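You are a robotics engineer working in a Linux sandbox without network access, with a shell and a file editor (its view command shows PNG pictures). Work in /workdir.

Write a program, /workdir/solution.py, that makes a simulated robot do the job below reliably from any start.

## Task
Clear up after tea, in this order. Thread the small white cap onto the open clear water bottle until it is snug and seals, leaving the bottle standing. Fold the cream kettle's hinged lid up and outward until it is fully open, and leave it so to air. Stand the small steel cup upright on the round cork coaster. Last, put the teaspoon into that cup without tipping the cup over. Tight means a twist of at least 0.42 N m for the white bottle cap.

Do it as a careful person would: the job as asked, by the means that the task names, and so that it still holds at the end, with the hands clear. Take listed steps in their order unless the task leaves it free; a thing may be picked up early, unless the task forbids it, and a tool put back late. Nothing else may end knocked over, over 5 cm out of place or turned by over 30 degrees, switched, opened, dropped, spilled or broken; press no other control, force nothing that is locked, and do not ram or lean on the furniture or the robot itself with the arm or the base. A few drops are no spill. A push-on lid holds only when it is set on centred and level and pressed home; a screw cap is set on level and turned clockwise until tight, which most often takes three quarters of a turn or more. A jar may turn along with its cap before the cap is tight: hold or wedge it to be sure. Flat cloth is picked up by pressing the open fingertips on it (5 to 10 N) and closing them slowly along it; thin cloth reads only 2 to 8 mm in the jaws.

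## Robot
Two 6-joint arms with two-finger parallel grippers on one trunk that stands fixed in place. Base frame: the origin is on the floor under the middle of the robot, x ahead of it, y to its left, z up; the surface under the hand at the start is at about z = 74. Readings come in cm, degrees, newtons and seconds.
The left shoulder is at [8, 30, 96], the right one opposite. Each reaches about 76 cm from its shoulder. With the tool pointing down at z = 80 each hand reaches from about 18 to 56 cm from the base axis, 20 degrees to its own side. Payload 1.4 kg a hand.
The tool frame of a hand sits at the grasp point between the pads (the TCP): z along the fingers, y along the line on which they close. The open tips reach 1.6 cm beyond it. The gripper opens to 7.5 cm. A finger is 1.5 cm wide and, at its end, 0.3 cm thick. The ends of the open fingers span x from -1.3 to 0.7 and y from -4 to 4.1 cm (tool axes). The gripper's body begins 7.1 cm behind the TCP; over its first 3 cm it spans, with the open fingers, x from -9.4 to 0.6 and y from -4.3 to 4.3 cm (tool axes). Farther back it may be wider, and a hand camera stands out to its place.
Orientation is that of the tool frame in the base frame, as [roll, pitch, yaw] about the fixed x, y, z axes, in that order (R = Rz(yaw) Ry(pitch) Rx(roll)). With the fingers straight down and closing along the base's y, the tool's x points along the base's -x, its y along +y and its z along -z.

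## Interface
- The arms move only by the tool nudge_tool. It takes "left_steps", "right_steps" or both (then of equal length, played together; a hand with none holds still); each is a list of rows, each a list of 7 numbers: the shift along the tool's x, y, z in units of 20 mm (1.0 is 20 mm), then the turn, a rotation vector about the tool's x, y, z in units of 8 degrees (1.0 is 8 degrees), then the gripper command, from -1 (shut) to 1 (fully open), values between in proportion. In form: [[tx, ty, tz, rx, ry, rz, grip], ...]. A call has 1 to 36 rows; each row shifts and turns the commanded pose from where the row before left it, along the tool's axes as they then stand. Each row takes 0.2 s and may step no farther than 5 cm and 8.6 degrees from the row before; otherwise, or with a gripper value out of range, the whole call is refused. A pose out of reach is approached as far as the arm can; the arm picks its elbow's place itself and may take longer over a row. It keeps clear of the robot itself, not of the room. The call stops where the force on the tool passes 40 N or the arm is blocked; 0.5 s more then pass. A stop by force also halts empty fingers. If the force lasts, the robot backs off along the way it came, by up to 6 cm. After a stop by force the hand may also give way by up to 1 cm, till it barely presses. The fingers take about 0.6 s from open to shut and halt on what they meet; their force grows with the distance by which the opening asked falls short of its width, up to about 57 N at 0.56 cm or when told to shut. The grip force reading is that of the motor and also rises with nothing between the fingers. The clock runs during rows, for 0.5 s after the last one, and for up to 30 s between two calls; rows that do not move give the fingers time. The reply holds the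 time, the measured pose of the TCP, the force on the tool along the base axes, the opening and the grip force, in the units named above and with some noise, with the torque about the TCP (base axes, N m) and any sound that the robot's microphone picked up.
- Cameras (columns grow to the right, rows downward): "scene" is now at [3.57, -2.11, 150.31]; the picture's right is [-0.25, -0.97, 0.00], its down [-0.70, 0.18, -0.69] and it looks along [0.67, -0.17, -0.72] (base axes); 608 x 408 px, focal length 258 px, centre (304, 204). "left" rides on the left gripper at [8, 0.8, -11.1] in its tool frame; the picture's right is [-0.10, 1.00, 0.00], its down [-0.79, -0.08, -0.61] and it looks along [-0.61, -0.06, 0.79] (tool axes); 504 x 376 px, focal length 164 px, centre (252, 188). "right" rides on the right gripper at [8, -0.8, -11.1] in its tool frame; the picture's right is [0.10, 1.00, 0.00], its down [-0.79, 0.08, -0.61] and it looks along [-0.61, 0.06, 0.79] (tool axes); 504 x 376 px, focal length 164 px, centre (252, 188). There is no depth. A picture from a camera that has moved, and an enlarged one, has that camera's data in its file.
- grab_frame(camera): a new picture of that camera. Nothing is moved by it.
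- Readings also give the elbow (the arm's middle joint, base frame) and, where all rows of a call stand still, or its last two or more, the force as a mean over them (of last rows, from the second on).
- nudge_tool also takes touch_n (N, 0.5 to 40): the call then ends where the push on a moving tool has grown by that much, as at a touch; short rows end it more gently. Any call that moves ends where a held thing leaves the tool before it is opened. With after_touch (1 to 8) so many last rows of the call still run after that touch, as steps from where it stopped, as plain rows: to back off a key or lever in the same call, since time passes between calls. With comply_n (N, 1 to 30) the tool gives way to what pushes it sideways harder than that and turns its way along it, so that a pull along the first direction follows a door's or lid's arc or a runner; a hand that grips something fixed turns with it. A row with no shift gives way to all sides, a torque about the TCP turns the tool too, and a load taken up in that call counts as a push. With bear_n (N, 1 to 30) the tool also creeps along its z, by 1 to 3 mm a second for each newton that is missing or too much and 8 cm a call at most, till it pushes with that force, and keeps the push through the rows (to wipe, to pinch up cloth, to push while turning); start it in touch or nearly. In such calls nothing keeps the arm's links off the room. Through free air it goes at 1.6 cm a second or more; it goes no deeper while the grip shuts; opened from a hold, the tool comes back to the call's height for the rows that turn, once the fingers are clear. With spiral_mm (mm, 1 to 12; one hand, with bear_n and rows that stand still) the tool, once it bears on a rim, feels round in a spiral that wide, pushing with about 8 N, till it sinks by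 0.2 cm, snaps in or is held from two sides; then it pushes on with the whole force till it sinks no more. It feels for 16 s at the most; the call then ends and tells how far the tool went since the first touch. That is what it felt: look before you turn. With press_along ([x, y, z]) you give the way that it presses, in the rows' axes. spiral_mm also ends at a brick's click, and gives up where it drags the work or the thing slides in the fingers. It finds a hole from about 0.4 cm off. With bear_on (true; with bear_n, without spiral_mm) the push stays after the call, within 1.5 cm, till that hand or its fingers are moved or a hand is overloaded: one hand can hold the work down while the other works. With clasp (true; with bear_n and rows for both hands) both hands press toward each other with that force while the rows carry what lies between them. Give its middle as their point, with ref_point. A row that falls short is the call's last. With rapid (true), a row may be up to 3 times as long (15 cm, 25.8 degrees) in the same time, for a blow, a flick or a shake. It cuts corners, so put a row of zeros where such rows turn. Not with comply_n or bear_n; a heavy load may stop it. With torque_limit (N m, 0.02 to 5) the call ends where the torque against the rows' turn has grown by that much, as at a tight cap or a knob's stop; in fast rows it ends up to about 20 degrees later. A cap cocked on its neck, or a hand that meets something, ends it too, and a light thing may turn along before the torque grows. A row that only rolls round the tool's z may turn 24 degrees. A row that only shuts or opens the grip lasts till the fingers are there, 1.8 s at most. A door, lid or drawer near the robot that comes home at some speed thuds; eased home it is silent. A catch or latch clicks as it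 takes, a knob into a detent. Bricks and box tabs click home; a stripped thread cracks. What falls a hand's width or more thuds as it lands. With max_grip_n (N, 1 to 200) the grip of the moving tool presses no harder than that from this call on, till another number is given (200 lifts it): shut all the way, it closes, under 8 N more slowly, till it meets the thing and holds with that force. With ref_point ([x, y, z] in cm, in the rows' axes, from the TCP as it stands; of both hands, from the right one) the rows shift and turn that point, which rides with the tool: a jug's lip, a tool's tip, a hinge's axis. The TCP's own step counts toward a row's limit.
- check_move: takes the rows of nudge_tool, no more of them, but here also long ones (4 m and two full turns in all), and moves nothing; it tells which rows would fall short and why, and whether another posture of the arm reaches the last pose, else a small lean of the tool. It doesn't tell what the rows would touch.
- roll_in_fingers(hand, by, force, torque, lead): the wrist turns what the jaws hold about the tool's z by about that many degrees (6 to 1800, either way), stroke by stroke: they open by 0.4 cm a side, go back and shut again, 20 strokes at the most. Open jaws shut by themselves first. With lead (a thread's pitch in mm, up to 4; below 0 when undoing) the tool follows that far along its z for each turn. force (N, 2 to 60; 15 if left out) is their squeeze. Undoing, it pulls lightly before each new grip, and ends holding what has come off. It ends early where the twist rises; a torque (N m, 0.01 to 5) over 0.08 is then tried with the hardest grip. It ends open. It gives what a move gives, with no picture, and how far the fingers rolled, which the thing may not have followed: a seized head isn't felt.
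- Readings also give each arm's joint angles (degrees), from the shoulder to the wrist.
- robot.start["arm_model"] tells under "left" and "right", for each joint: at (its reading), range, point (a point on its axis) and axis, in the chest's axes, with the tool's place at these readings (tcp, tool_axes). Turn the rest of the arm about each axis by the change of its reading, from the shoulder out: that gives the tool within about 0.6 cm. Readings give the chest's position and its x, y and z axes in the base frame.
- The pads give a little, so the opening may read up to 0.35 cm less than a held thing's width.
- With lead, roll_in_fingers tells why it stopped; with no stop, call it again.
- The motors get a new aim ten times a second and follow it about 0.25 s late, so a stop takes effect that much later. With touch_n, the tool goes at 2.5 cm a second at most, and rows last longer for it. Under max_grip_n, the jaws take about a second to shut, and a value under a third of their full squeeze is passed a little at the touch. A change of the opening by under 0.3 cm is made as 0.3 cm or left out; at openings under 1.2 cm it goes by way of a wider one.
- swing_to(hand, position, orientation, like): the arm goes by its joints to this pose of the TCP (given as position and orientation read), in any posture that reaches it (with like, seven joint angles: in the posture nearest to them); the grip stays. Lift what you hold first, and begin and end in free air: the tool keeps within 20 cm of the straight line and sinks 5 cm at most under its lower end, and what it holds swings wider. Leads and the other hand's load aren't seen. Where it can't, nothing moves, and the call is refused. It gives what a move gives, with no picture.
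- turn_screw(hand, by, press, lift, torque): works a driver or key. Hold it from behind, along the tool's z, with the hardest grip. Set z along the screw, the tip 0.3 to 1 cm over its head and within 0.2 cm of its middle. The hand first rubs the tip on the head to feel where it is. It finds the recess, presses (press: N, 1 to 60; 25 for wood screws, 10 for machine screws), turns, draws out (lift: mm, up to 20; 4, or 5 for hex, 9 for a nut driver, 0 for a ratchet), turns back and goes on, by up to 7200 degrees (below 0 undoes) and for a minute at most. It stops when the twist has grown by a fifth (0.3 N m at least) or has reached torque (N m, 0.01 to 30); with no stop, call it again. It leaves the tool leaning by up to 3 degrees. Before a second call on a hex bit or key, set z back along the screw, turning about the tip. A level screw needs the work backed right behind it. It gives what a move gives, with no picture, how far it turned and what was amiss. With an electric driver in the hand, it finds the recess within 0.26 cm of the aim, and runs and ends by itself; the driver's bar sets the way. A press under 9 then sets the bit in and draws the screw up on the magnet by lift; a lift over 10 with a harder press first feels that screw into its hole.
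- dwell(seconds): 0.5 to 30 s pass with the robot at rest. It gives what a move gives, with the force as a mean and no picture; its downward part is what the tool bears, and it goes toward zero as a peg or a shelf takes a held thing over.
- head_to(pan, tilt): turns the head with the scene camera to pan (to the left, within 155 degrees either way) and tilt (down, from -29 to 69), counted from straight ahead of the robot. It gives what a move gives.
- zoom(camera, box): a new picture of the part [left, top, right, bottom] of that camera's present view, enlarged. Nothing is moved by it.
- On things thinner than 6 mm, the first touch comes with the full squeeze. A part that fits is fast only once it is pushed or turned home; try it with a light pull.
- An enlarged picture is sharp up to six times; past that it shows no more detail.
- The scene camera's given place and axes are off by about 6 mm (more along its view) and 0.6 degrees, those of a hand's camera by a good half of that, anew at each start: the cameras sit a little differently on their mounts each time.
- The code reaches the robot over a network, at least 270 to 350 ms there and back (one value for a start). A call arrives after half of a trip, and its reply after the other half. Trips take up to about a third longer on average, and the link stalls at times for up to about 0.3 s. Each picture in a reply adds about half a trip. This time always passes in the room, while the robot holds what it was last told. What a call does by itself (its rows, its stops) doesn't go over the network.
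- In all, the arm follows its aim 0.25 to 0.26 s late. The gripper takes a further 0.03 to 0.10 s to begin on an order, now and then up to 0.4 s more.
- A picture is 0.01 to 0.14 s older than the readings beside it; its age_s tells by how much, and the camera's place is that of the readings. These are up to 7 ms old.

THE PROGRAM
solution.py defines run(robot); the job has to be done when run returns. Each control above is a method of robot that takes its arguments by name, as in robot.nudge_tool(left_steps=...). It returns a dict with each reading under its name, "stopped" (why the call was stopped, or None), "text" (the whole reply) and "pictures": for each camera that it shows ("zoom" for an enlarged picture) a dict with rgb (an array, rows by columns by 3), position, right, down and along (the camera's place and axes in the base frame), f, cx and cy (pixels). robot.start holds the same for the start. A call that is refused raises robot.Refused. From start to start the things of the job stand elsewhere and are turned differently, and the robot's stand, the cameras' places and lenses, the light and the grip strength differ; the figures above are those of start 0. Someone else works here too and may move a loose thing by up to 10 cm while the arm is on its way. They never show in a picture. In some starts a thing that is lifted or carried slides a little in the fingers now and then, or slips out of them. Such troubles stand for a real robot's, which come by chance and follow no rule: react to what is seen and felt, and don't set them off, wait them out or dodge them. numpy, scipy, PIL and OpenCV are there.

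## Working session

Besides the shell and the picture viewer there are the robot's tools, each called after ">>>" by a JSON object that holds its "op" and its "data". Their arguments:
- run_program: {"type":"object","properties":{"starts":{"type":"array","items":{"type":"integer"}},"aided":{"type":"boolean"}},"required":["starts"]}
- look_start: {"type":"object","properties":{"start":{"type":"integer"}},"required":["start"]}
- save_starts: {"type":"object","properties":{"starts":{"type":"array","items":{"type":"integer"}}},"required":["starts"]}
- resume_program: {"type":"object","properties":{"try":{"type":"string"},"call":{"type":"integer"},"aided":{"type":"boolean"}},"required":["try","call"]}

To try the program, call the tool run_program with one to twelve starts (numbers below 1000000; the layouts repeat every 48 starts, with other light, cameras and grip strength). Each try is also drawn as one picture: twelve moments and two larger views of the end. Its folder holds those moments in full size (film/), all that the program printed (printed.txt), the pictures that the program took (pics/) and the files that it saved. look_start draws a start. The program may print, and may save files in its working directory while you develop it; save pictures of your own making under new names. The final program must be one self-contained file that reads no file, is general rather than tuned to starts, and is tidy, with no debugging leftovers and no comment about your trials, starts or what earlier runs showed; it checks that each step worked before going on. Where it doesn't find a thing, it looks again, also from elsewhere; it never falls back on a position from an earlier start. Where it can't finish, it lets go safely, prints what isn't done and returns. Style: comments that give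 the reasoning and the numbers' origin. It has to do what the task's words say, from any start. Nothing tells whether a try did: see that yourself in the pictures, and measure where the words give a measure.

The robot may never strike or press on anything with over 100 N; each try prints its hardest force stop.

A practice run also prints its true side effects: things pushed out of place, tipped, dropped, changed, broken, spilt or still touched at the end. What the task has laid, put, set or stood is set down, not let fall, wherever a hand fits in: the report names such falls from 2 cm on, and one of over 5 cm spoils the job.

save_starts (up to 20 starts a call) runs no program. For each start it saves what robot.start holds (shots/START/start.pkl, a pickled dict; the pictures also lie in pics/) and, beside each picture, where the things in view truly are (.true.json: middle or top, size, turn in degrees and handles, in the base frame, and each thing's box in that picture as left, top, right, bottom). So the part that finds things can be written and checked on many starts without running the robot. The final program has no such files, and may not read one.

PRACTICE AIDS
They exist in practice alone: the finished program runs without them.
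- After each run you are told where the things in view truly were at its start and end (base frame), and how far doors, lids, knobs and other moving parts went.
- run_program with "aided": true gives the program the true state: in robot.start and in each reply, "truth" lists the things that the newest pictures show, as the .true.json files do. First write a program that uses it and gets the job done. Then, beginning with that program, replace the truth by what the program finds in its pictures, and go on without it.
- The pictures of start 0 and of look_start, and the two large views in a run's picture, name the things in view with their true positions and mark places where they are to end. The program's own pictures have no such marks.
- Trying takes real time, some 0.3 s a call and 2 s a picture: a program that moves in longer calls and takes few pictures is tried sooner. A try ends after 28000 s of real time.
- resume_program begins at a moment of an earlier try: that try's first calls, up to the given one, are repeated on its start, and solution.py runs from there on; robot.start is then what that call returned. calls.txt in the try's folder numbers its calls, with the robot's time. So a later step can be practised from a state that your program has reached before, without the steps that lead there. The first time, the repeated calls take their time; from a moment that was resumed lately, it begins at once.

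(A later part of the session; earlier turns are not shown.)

```bash
cd /workdir && cat dev/src/50_hand.py
```

```text
# ---------------------------------------------------------------------------- one arm

class Setback(Exception):
    """An attempt didn't work; the step looks again and starts over."""


# What parts an arm from its readings: six joint offsets, the shift and tilt of its base, the wrist's
# sag at a level hand, and the shift and turn of its camera. The spreads follow the robot's data.
ERROR_USUAL = np.r_[np.zeros(11), 0.5, np.zeros(6)]
ERROR_SPREAD = np.array([1, 1, 1, 3, 3, 3, 0.8, 0.8, 0.2, 0.8, 0.8, 0.15, 0.3, 0.3, 0.3, 0.35, 0.35, 0.35])
# Measured on the joints: the lag (degrees) at which each begins to move, and its stiffness (N m a degree).
FRICTION = np.array([0.2, 0.6, 0.42, 0.38, 0.27, 0.27])
STIFFNESS = np.array([1.4, 1.4, 1.4, 0.18, 0.18, 0.18])


class Load:
    """A thing in the fingers: its pose in the tool's frame, where it was taken, and how wide it is there."""

    def __init__(self, name, held, home, width):
        self.name, self.held, self.home, self.width = name, held, home, width
        self.shape = SHAPES[name]

    def balls(self):
        return np.array([[*self.held.at([x, 0, height / 2]), radius] for x, radius, height in self.shape.posts])

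    def upright(self, place, heading):
        """The tool's pose, with this heading, that has the thing stand at `place`."""
        tool = self.held.inverse()
        return Pose(place, about(2, heading - heading_of(tool.R))) @ tool


class Arm:
    """Moves one arm in true coordinates, that is, with its calibrated errors taken out."""

    def __init__(self, rig, hand):
        self.rig, self.hand = rig, hand
        self.errors = ERROR_USUAL.copy()
        self.mount = self.read.inverse() @ View(rig.readings["pictures"][hand]).given
        self.sightings = []  # joint angles, rays and table points of each registered picture
        self.command, self.grip = self.read, 1.0
        self.engaged = False  # the fingers are on or round something
        self.load = None
        self.random = np.random.default_rng(0)

    @property
    def read(self):
        angles = self.rig.readings[self.hand + "_orientation"]
        return Pose(self.rig.readings[self.hand + "_position"],
                    Rotation.from_euler("xyz", angles, degrees=True).as_matrix())

    @property
    def q(self):
        return inverse(self.hand, self.read)

    @property
    def pose(self):
        return self.true_pose(self.q)

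    @property
    def gap(self):
        return self.rig.readings[self.hand + "_finger_gap"]

    @property
    def torque(self):
        return self.rig.readings[self.hand + "_ft_torque"]

    def base(self, errors):
        R = turned([errors[9], errors[10], 0])
        return Pose(ARM_BASE[self.hand] + errors[6:9] - R @ ARM_BASE[self.hand], R)

    @staticmethod
    def offsets(q, errors):
        sag = errors[11] * np.sin(np.radians(q[..., 1:4].sum(-1, keepdims=True)))
        return errors[:6] + sag * np.eye(6)[3]

    def true_pose(self, q, errors=None):
        errors = self.errors if errors is None else errors
        return self.base(errors) @ forward(self.hand, q + self.offsets(q, errors))

    def camera(self, q, errors=None):
        errors = self.errors if errors is None else errors
        return self.true_pose(q, errors) @ self.mount.corrected(errors[12:])

    def joints(self, pose):
        """The joint readings at which the tool truly has this pose."""
        q = inverse(self.hand, self.base(self.errors).inverse() @ pose)
        return q - self.offsets(q, self.errors)

    def slack(self, q):
        """Room to the ends of the joints' ranges, for the motors and for the links alike."""
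        return np.minimum(slack(q), slack(q + self.offsets(q, self.errors)))

    def balls(self, q=None, gap=None):
        q = self.q if q is None else q
        middles, radii = arm_balls(self.hand, q + self.offsets(q, self.errors), self.gap if gap is None else gap,
                                   self.load and self.load.balls())
        return self.base(self.errors).at(middles), radii

    def room(self, q, gap=None, but=(), touch=(), other_arm=None):
        """Clearance of the arm at joint angles q from the table, the robot itself and the known things.

        Things named in `but` don't count; those in `touch`, and the "table", don't count for the fingers.
        """
        middles, radii = self.balls(q, gap)
        is_finger = np.arange(len(radii)) < FINGER_COUNT
        gaps = {name: gap_to_posts(middles, thing.posts())
                for name, thing in self.rig.things.items() if name not in but}
        gaps["table"], gaps["trunk"] = middles[..., 2] - TABLE, gap_to_trunk(middles)
        gaps["arm"] = gap_to_balls(middles, *(other_arm or self.rig.arms[OTHER[self.hand]].balls()))
        return np.min([gap - radii + 3.0 * is_finger * (name in touch) for name, gap in gaps.items()], 0).min(-1)

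    def margin(self, poses, **how):
        """How safe true poses are, in cm of room; past 2 degrees left in a joint, 2 more count as 1 cm."""
        q = self.joints(poses)
        return np.minimum(self.room(q, **how), self.slack(q) / 2 - 1)

    def stretch(self, *poses):
        """The cost, like 0 to 2 cm of margin, of a nearly straight arm, which has no reach left for corrections."""
        return 2 * ramp(np.min([self.joints(pose)[..., 2] for pose in poses], 0) - ELBOW_STRAIGHT, 35, 0)

    def follow(self, way, push=None, **options):
        """Takes the joints through the readings `way`, a row each; returns why it was stopped, or None.

        Each joint's command runs ahead of it by its friction, and by what it takes to `push`.
        """
        last, commands = self.q, []
        lead = np.clip(inverse(self.hand, self.command) - last, -FRICTION, FRICTION)
        for q in way:
            lead, last = np.clip(lead + 8 * (q - last), -FRICTION, FRICTION), q
            commands.append(forward(self.hand, q + lead + (0 if push is None else self.give(q, push))))
        return self.send(commands, **options)

    def send(self, commands, **options):
        """Plays commanded poses as rows; returns why it was stopped, or None."""
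        longer = 3 if options.get("rapid") else 1
        path = between_poses([self.command] + commands, 4.7 * longer, 8.2 * longer)
        for first in range(0, len(path) - 1, 36):
            part = path[first:first + 37]
            rows = [[*(a.R.T @ (b.p - a.p) / 2).tolist(), *(turn_of(a.R.T @ b.R) / 8).tolist(), self.grip]
                    for a, b in zip(part, part[1:])]
            reply = self.rig.call("nudge_tool", **{self.hand + "_steps": rows}, **options)
            stopped, self.command = reply["stopped"], part[-1]
            if stopped or "out of reach" in reply["text"]:
                for arm in self.rig.arms.values() if stopped else [self]:  # a stop cuts both arms' commands short
                    arm.rest()
            self.feel_load(stopped)
            if stopped:
                return stopped
        return None

    def rest(self):
        """Makes the command known again, as rows only add to it: a swing to the present pose sets it outright."""
        now = self.rig.call("dwell", seconds=0.5)
        self.command = self.read
        with suppress(Setback):
            self.rig.call("swing_to", hand=self.hand, position=now[self.hand + "_position"],
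                          orientation=now[self.hand + "_orientation"], like=now[self.hand + "_joint angles"])

    def give(self, q, push):
        """How far the joints give under a force (N) and a torque (N m) of the tool, in base axes."""
        here = forward(self.hand, q)
        slopes = np.array([here.error_to(forward(self.hand, q + 0.1 * step)) * 10 for step in np.eye(6)])
        return slopes @ (np.asarray(push) * np.repeat([np.degrees(0.01), 1], 3)) / STIFFNESS

    def pushing(self, q, force):
        """The command that makes the tool, held at joint angles q, push with this force."""
        return forward(self.hand, q + self.give(q, np.r_[force, 0, 0, 0]))

    def slide(self, *poses, step=1.5, turn=5.0, **options):
        """Straight through true poses, by at most `step` cm and `turn` degrees in 0.2 s."""
        path = between_poses([self.pose, *poses], step, turn)
        return self.follow([self.joints(pose) for pose in path[1:]], **options)

    def glide(self, way):
        """Follows a way through free air. There, how the joints lag shows where the command truly lies."""
        before = way[-2] if len(way) > 1 else self.q
        if self.follow(way) or self.pose.distance(self.true_pose(way[-1])) > 2:
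            self.rest()
            raise Setback(f"the {self.hand} hand was held up on its way")
        lead = inverse(self.hand, self.command) - self.q
        moving = (np.abs(way[-1] - before) > 0.3) & (np.abs(self.q - before) > 0.15)
        lead = np.where(moving, (lead + FRICTION * np.sign(way[-1] - before)) / 2, lead)
        self.command = forward(self.hand, self.q + np.clip(lead, -FRICTION - 0.2, FRICTION + 0.2))

    def reach(self, pose, within=0.15, step=1.5):
        """Straight through free air to a true pose.

        The motors scatter by about 1 mm, and by twice that in height, so it may take tries.
        """
        for _ in range(6):
            self.glide([self.joints(on) for on in between_poses([self.pose, pose], step, 5.0)[1:]])
            if np.linalg.norm(self.pose.error_to(pose) * [1, 1, 0.5, 0.08, 0.08, 0.08]) < within:
                return
        self.rest()  # if something holds the hand, the tries have wound up its command

    def jaws(self, gap, squeeze=None):
        """Sets the opening; with `squeeze` (N) the jaws shut and hold with that force."""
        self.grip = float(np.clip(2 * gap / OPEN - 1, -1, 1))
        options = {} if squeeze is None else {"max_grip_n": squeeze}
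        self.rig.call("nudge_tool", **{self.hand + "_steps": [[0.0] * 6 + [self.grip]]}, **options)

    def let_go(self, gap):
        self.slide(self.pose)  # takes the strain out of the joints, which would else fling the thing
        self.jaws(gap)

    def withdraw(self, gap=None):
        """Opens to `gap`, if it is given, and backs off along the fingers till they are clear."""
        self.load = None
        if gap is not None:
            self.let_go(gap)
        self.engaged = False
        self.slide(self.pose.shifted(-7 * self.pose.R[:, 2]), step=1.0)

    def feel_load(self, stopped):
        """Notices a load that has slipped out. Till it is seen again, it is taken to lie below the hand.

        A spoon that has only rolled onto its flat side still keeps the jaws 2 mm apart.
        """
        if self.load and (self.gap < max(self.load.width - 1.0, 0.1) or "left the tool" in (stopped or "")):
            load, self.load = self.load, None
            pose = self.pose @ load.held
            self.rig.things[load.name] = Thing(load.shape, Pose([*pose.p[:2], TABLE], about(2, heading_of(pose.R))))
            raise Setback(f"the {load.name} slipped out of the fingers")

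    def route(self, goal):
        """Joint angles along a clear way to the joint angles `goal`, or None.

        The way is the shortest through a cloud of random postures, whose links are checked only
        as they are needed. It keeps 2.5 cm clear, less near an end that has less.
        """
        ends = np.array([self.q, goal])
        end_room, end_points = self.room(ends), self.true_pose(ends).p

        def clear(q):
            away = np.linalg.norm(self.true_pose(q).p[:, None] - end_points, axis=-1)
            return self.room(q) >= np.minimum(2.5, (end_room - 0.25 + 0.15 * away).min(-1))

        def between(a, b):
            return np.linspace(a, b, int(np.abs(b - a).max() / 2.5) + 2)

        if clear(between(*ends)).all():
            return between(*ends)
        for spread, count in ((1.0, 300), (2.0, 900)):
            share = np.clip(self.random.uniform(-0.3, 1.3, (count, 1)), 0, 1)
            scatter = self.random.normal(0, [12, 16, 16, 16, 10, 15], (count, 6))
            cloud = ends[0] + share * (ends[1] - ends[0]) + spread * scatter * self.random.uniform(0.2, 1, (count, 1))
            tips = self.true_pose(cloud).p
            # Over the part of the table whose things are known, and not toward the robot's own trunk.
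            fit = (self.slack(cloud) > 2) & (tips[:, 0] > 20) & (np.abs(tips[:, 1]) < 45) & clear(cloud)
            nodes = np.vstack([ends, cloud[fit]])
            cost = np.linalg.norm((nodes[:, None] - nodes) * [1, 1, 0.7, 0.5, 0.4, 0.25], axis=-1) ** 1.15
            checked = set()
            for _ in range(400):
                length, before = dijkstra(cost, indices=1, return_predecessors=True)
                if not np.isfinite(length[0]):
                    break
                way = [0]
                while way[-1] != 1:
                    way.append(before[way[-1]])
                legs = list(zip(way, way[1:]))
                blocked = [leg for leg in legs if leg not in checked and not clear(between(*nodes[list(leg)])).all()]
                if not blocked:
                    return np.vstack([between(*nodes[list(leg)]) for leg in legs])
                checked.update(legs)
                for a, b in blocked:
                    cost[a, b] = cost[b, a] = 0
        return None

    def travel(self, pose, step=3.0):
        """Goes to a pose in free air, round whatever is in the way."""
        way = self.route(self.joints(pose))
        if way is None:
            raise Setback(f"no clear way for the {self.hand} hand")
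        path, kept = forward(self.hand, way), [0]
        for k in range(1, len(way) - 1):
            if path[kept[-1]].distance(path[k + 1], per_degree=step / 7) > step:
                kept.append(k)
        self.glide(way[kept[1:] + [len(way) - 1]])
        if self.pose.distance(pose) > 0.4:
            self.reach(pose, within=0.4)

    def park(self):
        """Back and outward, where the arm hides nothing on the table from the head."""
        pose = Pose([27, 38 * SIDE[self.hand], 97], aim(15 * SIDE[self.hand]))
        if self.pose.distance(pose) > 3:
            self.travel(pose)

    def grain_misses(self, errors, ground=None):
        """How far, under these errors, the registered pictures' grain lies from where it belongs."""
        cameras = self.camera(np.array([seen[0] for seen in self.sightings]), errors)
        misses = []
        for k, (_, rays, points) in enumerate(self.sightings):
            points = points if ground is None else ground(points)
            # The angle is what is measured: 1 mm at 20 cm is about what the model leaves over.
            scale = 0.005 * np.linalg.norm(points - cameras.p[k], axis=1, keepdims=True) + 0.1
            misses.append(((on_table(cameras[k], rays) - points)[:, :2] / scale).ravel())
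        return misses

    def refit(self):
        """Fits the errors to all registered pictures; the newest, nearest to the work, counts most."""
        def misses(errors):
            *older, newest = self.grain_misses(errors)
            return np.concatenate(older + [2.5 * newest, (errors - ERROR_USUAL) / ERROR_SPREAD])

        self.errors = least_squares(misses, self.errors, x_scale=ERROR_SPREAD, max_nfev=6).x
```

>>> {"op": "resume_program", "data": {"try": "058_start36", "call": 173, "aided": true}}

```text
start 36: the program ran to its end; ended at 237 s after 37 calls; force stops 0; side effects: water bottle is still touched; picture: runs/059_start36/film.png
truly, at the start (base frame, cm): water bottle middle [61.5, 13.0, 82.9], turned 178.0 degrees; kettle lid middle [71.2, -4.9, 93.9], turned to -0.0 degrees (shut 0.0, open 82.0); steel cup middle [48.6, -28.6, 76.6], turned -6.0 degrees; coaster middle [45.4, 2.6, 74.3], turned 135.0 degrees; teaspoon middle [40.4, -16.6, 74.7], turned -100.0 degrees; white bottle cap middle [60.9, 21.0, 74.8], turned -180.0 degrees; battery middle [60.5, -51.0, 74.5], turned 90.0 degrees; battery middle [63.0, -51.0, 74.5], turned -100.0 degrees; used battery box middle [58.0, -60.5, 76.2], turned -180.0 degrees; wipe pack lid middle [74.5, 41.5, 79.0], turned to -0.0 degrees (shut 0.0, open 150.0); wet wipe pack middle [74.5, 41.5, 76.6], turned 112.0 degrees; drying cloth middle [77.9, -37.2, 74.1], its own corners [[88.5, -21.3, 74.2], [62.9, -26.3, 74.5], [67.7, -52.2, 74.1], [93.2, -47.1, 74.3]], 100% lying open; kettle switch middle [76.4, -14.7, 76.2], turned to -0.0 degrees (shut 0.0, open 14.0); kettle middle [74.0, -5.0, 83.8], turned 0.0 degrees
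truly, at the end (base frame, cm): water bottle middle [61.4, 13.1, 83.0], turned 178.0 degrees; kettle lid middle [71.2, -4.9, 93.9], turned to -0.0 degrees (shut 0.0, open 82.0); coaster middle [45.4, 2.6, 74.3], turned 135.0 degrees; teaspoon middle [40.4, -16.6, 74.7], turned -100.0 degrees; white bottle cap middle [61.5, 13.1, 91.6], turned 94.0 degrees; kettle middle [74.0, -5.0, 83.8], turned 0.0 degrees; wipe pack lid middle [74.5, 41.5, 79.0], turned to -0.0 degrees (shut 0.0, open 150.0); steel flask middle [92.0, 22.9, 84.6], turned 60.0 degrees; kettle switch middle [76.4, -14.7, 76.2], turned to -0.0 degrees (shut 0.0, open 14.0); wet wipe pack middle [74.5, 41.5, 76.6], turned 112.0 degrees; blue bottle cap middle [96.5, 3.9, 89.8], turned 180.0 degrees; frosted bottle middle [96.5, 3.9, 82.1], turned -180.0 degrees; white strainer collar middle [94.8, 36.4, 75.8], turned 180.0 degrees; toothpick tray middle [89.0, -18.5, 74.4], turned -160.0 degrees
truly, parts that move: kettle lid turns from 0 (shut) to 82 (open) degrees: -0 at the start, -0 to -0 on the way, -0 at the end; wipe pack lid turns from 0 (shut) to 150 (open) degrees: -0 at the start, -0 to -0 on the way, -0 at the end; kettle switch turns from 0 (shut) to 14 (open) degrees: -0 at the start, -0 to -0 on the way, -0 at the end
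```

```bash
cd /workdir && cat runs/059_start36/log.txt; ls runs/059_start36/pics | head -40
```

```text
  #3 213.7 l n=0 [60.41 13.3  91.47] F [4.3, -1.4, 1.0] T [-0.01, 0.06, -0.02] g 5.57 0.1 {'hand': 'left', 'position': [60.85, 13.59, 92.11], 'orientation': [179.6, 41.5, 119.5], 'like': [10.8, 52.7, 0.0, 46.9, 50.3, 60.0, -41.2]} 
   peek water bottle:[61.4, 13.1, 83.0] y178.0 t1 white bottle cap:[61.5, 13.0, 91.6] y94.0 t1 L [-0.37  0.14 -1.16] -59.19 R [60.39 11.79 87.26] 61.71 [-1.2, -0.7, 0.4] [-0.12, 0.06, -0.02]
  #5 215.4 l n=1 [60.6  13.1  92.18] F [13.5, -1.3, 1.5] T [0.0, 0.06, -0.09] g 5.57 0.1  
   peek water bottle:[61.4, 13.1, 83.0] y178.0 t1 white bottle cap:[61.5, 13.0, 91.6] y94.0 t1 L [-0.11 -0.02 -0.45] -53.96 R [60.39 11.79 87.26] 61.71 [0.2, 0.2, 0.1] [-0.04, -0.03, 0.04]
  #7 216.9 l n=1 [60.57 13.02 92.28] F [14.1, -2.1, 1.7] T [0.0, 0.07, -0.1] g 5.57 0.0  
   peek water bottle:[61.4, 13.1, 83.0] y178.0 t1 white bottle cap:[61.5, 13.0, 91.6] y94.0 t1 L [-0.06 -0.04 -0.35] -47.98 R [60.39 11.79 87.25] 61.71 [-2.1, -0.8, 2.0] [-0.05, 0.09, 0.02]
  #9 218.4 l n=1 [60.52 12.95 92.26] F [12.3, -2.2, 1.9] T [0.01, 0.07, -0.07] g 5.57 0.1  
   peek water bottle:[61.4, 13.1, 83.0] y178.0 t1 white bottle cap:[61.5, 13.0, 91.6] y94.0 t1 L [-0.04 -0.04 -0.37] -42.01 R [60.39 11.8  87.25] 61.71 [-1.0, -0.5, 1.8] [-0.1, 0.04, -0.05]
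  #11 219.9 l n=1 [60.41 12.88 92.26] F [8.8, -1.5, 1.1] T [0.04, 0.05, -0.04] g 5.57 0.0  
   peek water bottle:[61.4, 13.1, 83.0] y178.0 t1 white bottle cap:[61.5, 13.0, 91.6] y94.0 t1 L [-0.09 -0.03 -0.36] -36.09 R [60.38 11.8  87.25] 61.71 [-1.2, -0.9, 1.3] [-0.08, 0.02, 0.03]
  #13 221.6 l n=1 [60.32 12.8  92.13] F [-1.7, 1.8, -1.5] T [-0.05, -0.03, -0.07] g 5.57 0.1  
   peek water bottle:[61.4, 13.1, 83.0] y178.0 t1 white bottle cap:[61.5, 13.0, 91.6] y94.0 t1 L [-0.13 -0.03 -0.5 ] -30.21 R [60.38 11.8  87.26] 61.71 [-0.3, -0.6, 1.9] [-0.05, 0.02, -0.01]
  #16 223.6 l n=1 [60.4  12.79 92.27] F [9.2, -2.3, 1.5] T [0.07, 0.11, -0.06] g 5.57 0.0  
   peek water bottle:[61.4, 13.1, 83.0] y178.0 t1 white bottle cap:[61.5, 13.0, 91.6] y94.0 t1 L [-0.01  0.05 -0.36] -24.03 R [60.39 11.8  87.26] 61.71 [0.1, -0.7, 2.3] [-0.09, 0.06, -0.03]
  #18 225.1 l n=1 [60.42 13.11 92.31] F [1.0, 1.0, 0.4] T [-0.06, 0.07, -0.09] g 5.54 0.0  
   peek water bottle:[61.4, 13.1, 83.0] y178.0 t1 white bottle cap:[61.5, 13.0, 91.6] y94.0 t1 L [ 0.05  0.47 -0.32] -17.54 R [60.38 11.8  87.25] 61.71 [-0.9, -0.4, 1.5] [0.03, 0.03, 0.02]
  #20 226.6 l n=1 [60.19 12.46 92.63] F [-5.4, 2.9, -2.0] T [-0.01, -0.04, -0.05] g 5.57 0.0  
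   peek water bottle:[61.4, 13.1, 83.0] y178.0 t1 white bottle cap:[61.5, 13.1, 91.6] y94.0 t1 L [-0.15 -0.1   0.01] -12.36 R [60.36 11.83 87.26] 61.81 [-1.4, -1.4, 1.6] [0.03, -0.05, 0.01]
  #22 228.1 l n=1 [60.3  12.42 92.67] F [-7.3, 3.2, -3.1] T [-0.08, -0.07, -0.06] g 5.57 0.0  
   peek water bottle:[61.4, 13.1, 83.0] y178.0 t1 white bottle cap:[61.5, 13.1, 91.6] y94.0 t1 L [-0.03 -0.04  0.04] -5.96 R [60.37 11.83 87.26] 61.91 [-1.3, 0.2, 1.2] [-0.01, 0.02, 0.02]
  #24 229.6 l n=1 [60.28 12.31 92.58] F [-7.2, 3.9, -2.1] T [-0.01, -0.09, -0.09] g 5.57 0.1  
   peek water bottle:[61.4, 13.1, 83.0] y178.0 t1 white bottle cap:[61.5, 13.1, 91.6] y94.0 t1 L [-0.04 -0.05 -0.04] -0.07 R [60.36 11.83 87.26] 61.81 [-1.3, -0.9, 1.1] [-0.06, 0.01, 0.04]
  #26 231.1 l n=1 [60.26 12.17 92.65] F [-8.1, 4.0, -1.8] T [-0.09, -0.07, -0.07] g 5.57 0.0  
   peek water bottle:[61.4, 13.1, 83.0] y178.0 t1 white bottle cap:[61.5, 13.1, 91.6] y94.0 t1 L [-0.07 -0.09  0.03] 5.73 R [60.36 11.83 87.26] 61.81 [-0.7, -0.8, 1.6] [0.05, -0.02, -0.01]
  #29 233.1 l n=1 [60.3  12.16 92.7 ] F [-10.0, 4.3, -2.4] T [-0.04, -0.07, -0.1] g 5.57 0.1  
   peek water bottle:[61.4, 13.1, 83.0] y178.0 t1 white bottle cap:[61.5, 13.1, 91.6] y94.0 t1 L [-0.04 -0.01  0.08] 11.97 R [60.37 11.83 87.26] 61.91 [-1.5, -1.0, 1.6] [-0.01, 0.05, 0.06]
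  #31 234.6 l n=1 [60.33 12.   92.63] F [-9.9, 6.1, -2.4] T [-0.05, -0.03, -0.09] g 5.57 0.2  
   peek water bottle:[61.4, 13.1, 83.0] y178.0 t1 white bottle cap:[61.5, 13.1, 91.6] y94.0 t1 L [-0.03 -0.08  0.01] 17.64 R [60.37 11.83 87.26] 61.91 [-0.1, 0.2, 0.7] [-0.06, 0.03, -0.03]
  #33 236.1 l n=1 [60.31 11.88 92.73] F [-11.5, 6.0, -3.9] T [-0.09, -0.07, -0.06] g 5.57 0.1  
   peek water bottle:[61.4, 13.1, 83.0] y178.0 t1 white bottle cap:[61.5, 13.1, 91.6] y94.0 t1 L [-0.09 -0.1   0.1 ] 23.93 R [60.36 11.83 87.26] 61.81 [-1.4, -0.6, 1.8] [-0.03, -0.02, 0.04]
203_left.json
203_left.png
204_right.json
204_right.png
205_scene.json
205_scene.png
208_left.json
208_left.png
210_left.json
210_left.png
212_left.json
212_left.png
214_left.json
214_left.png
216_left.json
216_left.png
218_left.json
218_left.png
219_zoom.json
219_zoom.png
222_left.json
222_left.png
224_left.json
224_left.png
226_left.json
226_left.png
228_left.json
228_left.png
230_left.json
230_left.png
232_left.json
232_left.png
233_zoom.json
233_zoom.png
235_left.json
235_left.png
238_left.json
238_left.png
240_left.json
240_left.png
```

```bash
cd /workdir && cat dev/x51.py; grep -n "" runs/058_start36/log.txt | sed -n '150,260p' | cut -c1-260
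```

```text
STEPS = STEPS[:1]
_send, _stroke = Arm.send, stroke
class Enough(BaseException): pass
_S = {'on': False, 'n': 0}
def _peek(rig):
    r = rig.robot.zoom(camera='left', box=[150, 60, 354, 212]) if _S.get('pics') else rig.robot.grab_frame(camera='left')
    for t in r.get('truth', []): _TRUTH[t['name']] = t
    L, R = rig.arms['left'].pose, rig.arms['right'].pose
    log('   peek', tr('water bottle', 'white bottle cap'), 'L', turn_of(aim(heading_of(L.R)).T @ L.R), heading_of(L.R), 'R', R.p, heading_of(R.R), rig.readings['right_force'], rig.readings['right_ft_torque'])
def send(self, *a, **k):
    s = _send(self, *a, **k)
    if _S['on']: _peek(self.rig)
    return s
_jaws = Arm.jaws
def jaws(self, *a, **k):
    _jaws(self, *a, **k)
    if _S['on']: _peek(self.rig)
Arm.send, Arm.jaws = send, jaws
def stroke(*a):
    _S['n'] += 1; _S['on'] = True
    if _S['n'] > 3: raise Enough
    return _stroke(*a)
_run2 = run
def run(robot):
    with suppress(Enough): _run2(robot)
150:  #136 210.2 l n=1 [60.45 13.35 91.65] F [-5.9, 0.8, -0.1] T [-0.1, -0.02, 0.01] g 5.57 0.0  
151:   peek water bottle:[61.3, 13.1, 83.0] y178.0 t1 white bottle cap:[61.5, 13.1, 91.6] y94.0 t1 L [  1.52 -38.85  -0.54] -59.33 R [60.36 11.82 87.3 ] 61.9 [-0.6, -1.4, 0.8] [-0.09, 0.08, -0.04]
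152:  #137 214.5 l n=15 [60.28 11.81 92.48] F [-5.9, 3.0, -1.3] T [-0.09, -0.07, -0.07] g 5.57 0.0  
153:   peek water bottle:[61.2, 12.5, 83.2] y178.0 t6 white bottle cap:[61.8, 13.2, 91.8] y91.0 t6 L [ -0.2  -40.06   0.07] 24.61 R [60.43 11.57 87.44] 62.39 [-1.0, -2.0, 1.8] [-0.06, 0.13, 0.08]
154:  #138 216.0 l n=1 [60.42 11.93 92.72] F [-9.6, 4.4, -2.8] T [0.02, -0.08, 0.0] g 5.57 0.1  
155:   peek water bottle:[61.2, 12.5, 83.2] y178.0 t6 white bottle cap:[61.8, 13.2, 91.8] y91.0 t6 L [  0.3  -39.98  -0.11] 25.17 R [60.43 11.58 87.45] 62.39 [-1.7, -1.5, 0.5] [-0.11, 0.08, 0.07]
156:  #139 217.9 l n=1 [60.35 12.17 92.65] F [-8.4, 3.4, -0.1] T [0.04, -0.1, 0.0] g 4.21 41.3 {'max_grip_n': 45} 
157:   peek water bottle:[61.3, 12.5, 83.2] y178.0 t5 white bottle cap:[61.8, 13.1, 91.8] y91.0 t5 L [ -0.21 -39.68   0.07] 25.42 R [60.48 11.56 87.44] 62.19 [-0.2, -1.5, 1.6] [-0.05, 0.16, 0.11]
158:  #140 220.0 l n=4 [60.33 12.31 92.57] F [-1.6, 1.3, 3.0] T [-0.14, 0.04, 0.14] g 4.21 40.6  
159:   peek water bottle:[61.3, 12.5, 83.2] y178.0 t5 white bottle cap:[61.9, 13.1, 91.8] y83.0 t5 L [  0.24 -39.85  -0.09] 16.59 R [60.51 11.56 87.44] 61.99 [-0.8, -3.3, 1.8] [0.18, 0.12, 0.08]
160:  #141 221.9 l n=3 [60.41 12.3  92.58] F [4.1, -2.1, 3.3] T [-0.21, -0.05, 0.15] g 4.21 40.9  
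161:   peek water bottle:[61.4, 12.5, 83.2] y177.0 t6 white bottle cap:[62.0, 13.1, 91.8] y75.0 t6 L [  0.36 -39.85  -0.13] 9.16 R [60.58 11.52 87.44] 61.59 [-0.4, -2.4, 1.4] [0.21, 0.19, -0.01]
162:  #142 223.9 l n=3 [60.48 12.45 92.57] F [0.6, -1.1, 1.9] T [-0.2, -0.03, 0.13] g 4.21 40.9  
163:   peek water bottle:[61.4, 12.5, 83.2] y177.0 t6 white bottle cap:[62.1, 13.0, 91.7] y68.0 t6 L [  0.76 -39.89  -0.28] 1.63 R [60.63 11.49 87.44] 61.28 [-0.4, -3.2, 1.8] [0.22, 0.21, 0.02]
164:  #143 225.8 l n=3 [60.5  12.48 92.56] F [5.2, -2.1, 3.0] T [-0.32, -0.07, 0.17] g 4.21 40.7  
165:   peek water bottle:[61.4, 12.5, 83.2] y177.0 t6 white bottle cap:[62.1, 13.0, 91.7] y60.0 t6 L [  1.07 -39.99  -0.39] -6.08 R [60.65 11.47 87.45] 61.18 [-0.9, -1.5, 2.1] [0.2, 0.22, -0.04]
166:  #144 227.7 l n=3 [60.57 12.64 92.53] F [0.1, -0.9, 2.0] T [-0.4, -0.03, 0.16] g 4.21 40.3  
167:   peek water bottle:[61.5, 12.5, 83.2] y177.0 t6 white bottle cap:[62.2, 12.9, 91.7] y52.0 t6 L [  1.34 -40.07  -0.49] -13.54 R [60.67 11.45 87.45] 61.08 [-1.5, -2.2, 2.3] [0.15, 0.32, -0.06]
168:  #145 229.7 l n=3 [60.57 12.73 92.43] F [-9.9, 3.0, 0.3] T [-0.45, -0.17, 0.17] g 4.21 40.5  
169:   peek water bottle:[61.5, 12.5, 83.2] y177.0 t5 white bottle cap:[62.1, 12.9, 91.7] y44.0 t5 L [  1.22 -40.01  -0.44] -21.42 R [60.65 11.47 87.44] 61.18 [-1.9, -2.3, 2.1] [0.27, 0.19, -0.02]
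170:  #146 231.7 l n=3 [60.62 12.9  92.5 ] F [6.0, -2.1, 4.4] T [-0.2, -0.06, 0.11] g 4.23 41.5  
171:   peek water bottle:[61.5, 12.6, 83.1] y177.0 t4 white bottle cap:[62.1, 12.9, 91.7] y36.0 t4 L [  0.89 -40.04  -0.32] -29.11 R [60.64 11.48 87.42] 61.28 [-1.9, -1.9, 1.4] [0.32, 0.2, -0.05]
172:  #147 233.6 l n=3 [60.62 13.   92.4 ] F [-7.5, 1.7, 0.4] T [-0.31, -0.15, 0.12] g 4.23 41.3  
173:   peek water bottle:[61.5, 12.6, 83.1] y177.0 t4 white bottle cap:[62.0, 12.9, 91.7] y28.0 t4 L [  0.8  -40.14  -0.29] -37.51 R [60.62 11.5  87.41] 61.28 [-1.1, -2.5, 1.2] [0.23, 0.15, -0.07]
174:  #148 235.6 l n=3 [60.71 13.16 92.38] F [-12.0, 1.6, 0.2] T [-0.3, -0.15, 0.15] g 4.23 41.2  
175:   peek water bottle:[61.5, 12.6, 83.1] y177.0 t4 white bottle cap:[62.0, 12.9, 91.6] y19.0 t4 L [  0.81 -40.01  -0.3 ] -45.55 R [60.61 11.51 87.4 ] 61.39 [-1.1, -2.4, 1.9] [0.15, 0.21, -0.01]
176:  #149 237.6 l n=3 [60.73 13.36 92.4 ] F [-2.9, -0.3, 1.2] T [-0.29, -0.1, 0.17] g 4.23 42.0  
177:   peek water bottle:[61.5, 12.7, 83.1] y177.0 t3 white bottle cap:[61.9, 12.9, 91.6] y11.0 t3 L [  0.5  -40.05  -0.18] -53.25 R [60.57 11.56 87.38] 61.39 [-1.2, -1.6, 1.2] [0.21, 0.04, -0.12]
178:  #150 239.5 l n=3 [60.83 13.34 92.39] F [-9.3, 0.8, 0.7] T [-0.17, -0.14, 0.09] g 4.23 41.4  
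179:   peek water bottle:[61.5, 12.7, 83.1] y177.0 t3 white bottle cap:[61.9, 12.9, 91.6] y5.0 t3 L [  0.34 -39.79  -0.12] -59.32 R [60.56 11.57 87.37] 61.49 [-1.2, -2.0, 1.2] [0.05, 0.13, -0.05]
180:stroke -1.0 84.32 0.09 [ 0.05  0.17 -0.24] 4.23 water bottle:[61.5, 12.7, 83.1] y177.0 t3 white bottle cap:[61.9, 12.9, 91.6] y5.0 t3
181:  #151 241.1 l n=1 [60.88 13.36 92.51] F [11.6, -1.4, 5.2] T [0.06, 0.04, 0.0] g 4.23 41.7  
182:   peek water bottle:[61.5, 12.7, 83.1] y177.0 t3 white bottle cap:[61.9, 12.9, 91.6] y5.0 t3 L [  0.28 -39.9   -0.1 ] -59.25 R [60.57 11.57 87.37] 61.49 [-0.9, -2.8, 0.4] [0.2, -0.03, 0.02]
183:  #152 243.7 l n=1 [60.86 13.4  92.53] F [0.3, 0.5, 0.0] T [0.0, -0.01, 0.0] g 5.63 0.1  
184:   peek water bottle:[61.5, 12.7, 83.1] y177.0 t3 white bottle cap:[61.8, 13.0, 91.6] y5.0 t3 L [  0.36 -40.    -0.13] -59.31 R [60.56 11.59 87.37] 61.49 [-1.0, -1.3, 0.9] [-0.04, 0.12, -0.07]
```

```bash
cd /workdir && python3 dev/mont.py dev/v.png 3 500 runs/059_start36/pics/219_zoom.png runs/059_start36/pics/233_zoom.png $(ls runs/059_start36/pics/*zoom.png | tail -1); cat dev/src/20_arm.py; cat dev/src/90_debug.py
```

```text
# ---------------------------------------------------------------------------- arm model

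# Link lengths and joint ranges as in robot.start["arm_model"]. The joints used here are heading,
# shoulder, elbow, wrist pitch, wrist yaw (0 is straight) and roll.
ARM_BASE = {hand: np.array([6.0, 30.0 * side, 96.0]) for hand, side in SIDE.items()}
SHOULDER, UPPER_ARM, WRIST = 2.0, 26.4, 7.4
FOREARM = np.array([-6.0, 0.0, 24.5])
HAND = np.array([4.4, 0.0, 16.6])
ELBOW_STRAIGHT = np.degrees(np.arctan2(-FOREARM[0], FOREARM[2]))
JOINT_LOW = np.array([-140, -88, ELBOW_STRAIGHT + 8, -88, -88, -118])  # a straight arm is slow to come to rest
JOINT_HIGH = np.array([140, 118, 175, 88, 88, 118])
OPEN = 7.5
HARDEST = 200  # N: as a limit of the grip, this lifts it


def links(hand, q):
    """Shoulder, elbow, wrist pitch point, wrist yaw frame and tool frame at the joint angles q."""
    q = np.asarray(q, float)
    plane = about(2, q[..., 0])
    shoulder = ARM_BASE[hand] + SHOULDER * plane[..., 0]
    elbow = shoulder + UPPER_ARM * (plane @ about(1, q[..., 1]))[..., 2]
    wrist = elbow + plane @ about(1, q[..., 1] + q[..., 2]) @ FOREARM
    R = plane @ about(1, q[..., 1] + q[..., 2] + q[..., 3])
    yaw = Pose(wrist + WRIST * R[..., 2], R)
    R = R @ about(0, q[..., 4]) @ about(2, q[..., 5])
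    return shoulder, elbow, wrist, yaw, Pose(yaw.p + R @ HAND, R)


def forward(hand, q):
    return links(hand, q)[-1]


def inverse(hand, tool):
    """Joint angles (elbow up) for tool poses. Out of reach, the elbow angle leaves its range."""
    centre = tool.p - tool.R @ HAND - ARM_BASE[hand]
    heading = bearing(centre)
    M = about(2, -heading) @ tool.R
    pitch = np.arctan2(M[..., 0, 2], M[..., 2, 2]) % (2 * np.pi)
    out = np.hypot(centre[..., 0], centre[..., 1]) - SHOULDER - WRIST * np.sin(pitch)
    up = centre[..., 2] - WRIST * np.cos(pitch)
    fore = np.linalg.norm(FOREARM)
    cosine = (out ** 2 + up ** 2 - UPPER_ARM ** 2 - fore ** 2) / (2 * UPPER_ARM * fore)
    bend = np.sign(1 - cosine) * np.arccos(np.clip(1 - np.abs(1 - cosine), -1, 1))
    shoulder = np.degrees(np.arctan2(out, up) - np.arctan2(fore * np.sin(bend), UPPER_ARM + fore * np.cos(bend)))
    elbow = np.degrees(bend) + ELBOW_STRAIGHT
    return np.stack([heading, shoulder, elbow, np.degrees(pitch) - shoulder - elbow,
                     -np.degrees(np.arcsin(np.clip(M[..., 1, 2], -1, 1))),
                     np.degrees(np.arctan2(M[..., 1, 0], M[..., 1, 1]))], -1)


def slack(q):
    """Degrees left to the nearest end of a joint's range."""
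    return np.minimum(q - JOINT_LOW, JOINT_HIGH - q).min(-1)


# The hand as balls (x, y, z, radius in tool axes), from the given outline and from side views.
# A finger's y counts outward from its pad.
FINGER_BALLS = np.array([[-0.3, 0.2, 0.9, 0.7], [-0.5, 0.5, -0.6, 1.0], [-1.2, 0.9, -2.4, 1.5],
                         [-2.3, 1.4, -4.8, 2.2], [-1.6, 1.6, -7.8, 2.2], [-6.4, 1.2, -8.4, 2.4]])
FINGER_COUNT = 8  # the first so many of an arm's balls are the fingers proper
PALM_BALLS = np.array([[-2.2, 0, -9.0, 3.0], [-6.6, 0, -9.0, 3.0], [-4.4, 0, -12.5, 3.3], [-4.4, 0, -16.6, 3.5],
                       [1.0, 0, -12.5, 1.3], [3.5, 0, -12.3, 1.3], [6.0, 0, -12.1, 1.3], [8.6, 0, -11.9, 2.1]])


def arm_balls(hand, q, gap, load=None):
    """Middles and radii of balls that cover an arm; `load` adds balls that ride with the tool."""
    shoulder, elbow, wrist, yaw, tool = links(hand, q)
    finger = FINGER_BALLS + [0, gap / 2, 0, 0]
    fingers = np.stack([finger, finger * [1, -1, 1, 1]], 1).reshape(-1, 4)
    riding = np.vstack([fingers, PALM_BALLS] + ([] if load is None else [load]))
    along = [wrist + (elbow - wrist) * t for t in (0, 0.2, 0.4, 0.6, 0.8, 1)]
    along += [elbow + (shoulder - elbow) * t for t in (0.25, 0.5, 0.75)]
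    along += [yaw.at([-6.3, 0, 0]), yaw.at([-5.5, 0, -4.0])]  # the wrist yaw motor
    along += [wrist - 18.5 * (about(2, q[..., 0]) @ about(1, q[..., 1] + q[..., 2]))[..., 2]]  # the forearm's crook
    radii = [4.3, 4, 4, 4, 4.5, 5.5, 4.5, 4.5, 4.5, 4.0, 3.5, 5.5]
    middles = tool.p[..., None, :] + riding[:, :3] @ np.swapaxes(tool.R, -1, -2)
    return np.concatenate([middles, np.stack(along, -2)], -2), np.r_[riding[:, 3], radii]


def gap_to_posts(points, posts):
    """Distance from each point to the nearest of some upright cylinders (x, y, radius, top)."""
    x, y, radius, top = np.transpose(posts)
    aside = np.hypot(points[..., :1] - x, points[..., 1:2] - y) - radius
    above = points[..., 2:] - top
    return (np.hypot(np.maximum(aside, 0), np.maximum(above, 0)) + np.minimum(np.maximum(aside, above), 0)).min(-1)


def gap_to_trunk(points):
    """Distance from each point to the beam that carries the arms; check_move shows where that ends."""
    beyond = points[..., [0, 2]] - [16.0, 87.5]
    return np.linalg.norm(np.maximum(beyond, 0), axis=-1) + np.minimum(beyond.max(-1), 0)


def gap_to_balls(points, middles, radii):
    """Distance from each point to an arm, less 1 cm: the robot refuses to come very near itself."""
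    return (cdist(points.reshape(-1, 3), middles) - radii).min(-1).reshape(points.shape[:-1]) - 1.0

# ---- dev only
import pickle as _pk, time as _time
_LOG = open('log.txt', 'w'); _REC = []; _TRUTH = {}; _STATE = {'n': 0, 'rig': None}
np.set_printoptions(suppress=True, linewidth=170, precision=2)
def log(*a): print(*[round(float(x), 2) if isinstance(x, (float, np.floating)) else x for x in a], file=_LOG, flush=True)
_call, _picture, _init = Rig.call, Rig.picture, Rig.__init__
def _dinit(self, robot):
    _STATE['rig'] = self
    for t in robot.start.get('truth', []): _TRUTH[t['name']] = t
    _init(self, robot)
def _dcall(self, name, **k):
    r = _call(self, name, **k); _STATE['n'] += 1
    for t in r.get('truth', []): _TRUTH[t['name']] = t
    if 'left_position' in r:
        for h in ('left', 'right'):
            if h + '_steps' in k or k.get('hand') == h:
                extra = '|'.join(l for l in r['text'].split('\n') if not l.startswith(('left_', 'right_', 'chest', 'head', 'time', 'left joints', 'right joints')))
                P = self.arms[h].pose
                log(f"  #{_STATE['n']} {r['time_s']} {h[0]} n={len(k.get(h + '_steps', []))}", P.p, 'F', r[h + '_force'], 'T', r[h + '_ft_torque'], 'g', r[h + '_finger_gap'], r[h + '_finger_force'], {a: b for a, b in k.items() if not a.endswith('_steps')} or '', extra[:330])
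    return r
def _dpicture(self, camera, box=None):
    v = _picture(self, camera, box)
    import sys
    fr = sys._getframe(1); names = []
    while fr and len(names) < 6: names.append(fr.f_code.co_name); fr = fr.f_back
    _close()
    _REC.append(dict(n=_STATE['n'], cam=camera, view=v, by=names, truth=dict(_TRUTH), zoom=box is not None,
                     arms={h: (a.pose.p, a.pose.R, a.gap, a.q) for h, a in self.arms.items()}))
    return v
def _close():
    if _REC and 'view' in _REC[-1]:
        d = _REC[-1]; v = d.pop('view')
        d.update(f=v.f, centre=v.centre, pose=(v.pose.p, v.pose.R), given=(v.given.p, v.given.R), wood=v.wood_tint, seen=cv2.imencode('.png', np.uint8(v.seen))[1])
Rig.call, Rig.picture, Rig.__init__ = _dcall, _dpicture, _dinit
_fitted=Thing.fitted
def _dfitted(self,v,*a,**k):
    t=_fitted(self,v,*a,**k); d=_REC[-1]
    if d.get('view') is v and t.fit > d.get('fit', -1) + 0.1:
        p,n,o,_=t.edges(v,0.25,k.get('any_edge',False) or t.shape.any_edge); d['draw']=(v.project(p),v.project((p+n*o[:,None])[o<9])); d['note']=f'{t.fit:.2f} {t.shown:.2f}'; d['thing']=(t.p,t.pose.R); d['fit']=t.fit; d['guess']=(self.p,self.pose.R)
        d['name']=[n for n,s in SHAPES.items() if s is t.shape or (n=='kettle' and t.shape in (OPEN_KETTLE,KETTLE)) or (n=='spoon' and t.shape is LEANING_SPOON) or (n=='bottle' and t.shape is CAPPED_BOTTLE)][0]
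    return t
Thing.fitted=_dfitted
def dump():
    _close(); rig = _STATE['rig']
    _pk.dump(dict(rec=_REC, errors={h: a.errors for h, a in rig.arms.items()}, head=rig.head_error, chart=rig.chart and [np.float16(c) for c in rig.chart]), open('rec.pkl', 'wb'))
def tr(*names): return ' '.join(f"{n}:{_TRUTH[n]['centre']} y{_TRUTH[n].get('yaw')} t{_TRUTH[n].get('tilt')}" for n in names if n in _TRUTH)
NAMES={'kettle':'kettle','bottle':'water bottle','coaster':'coaster','cup':'steel cup','spoon':'teaspoon','cap':'white bottle cap'}
_run = run
def run(robot):
    try: _run(robot)
    finally: dump()
```

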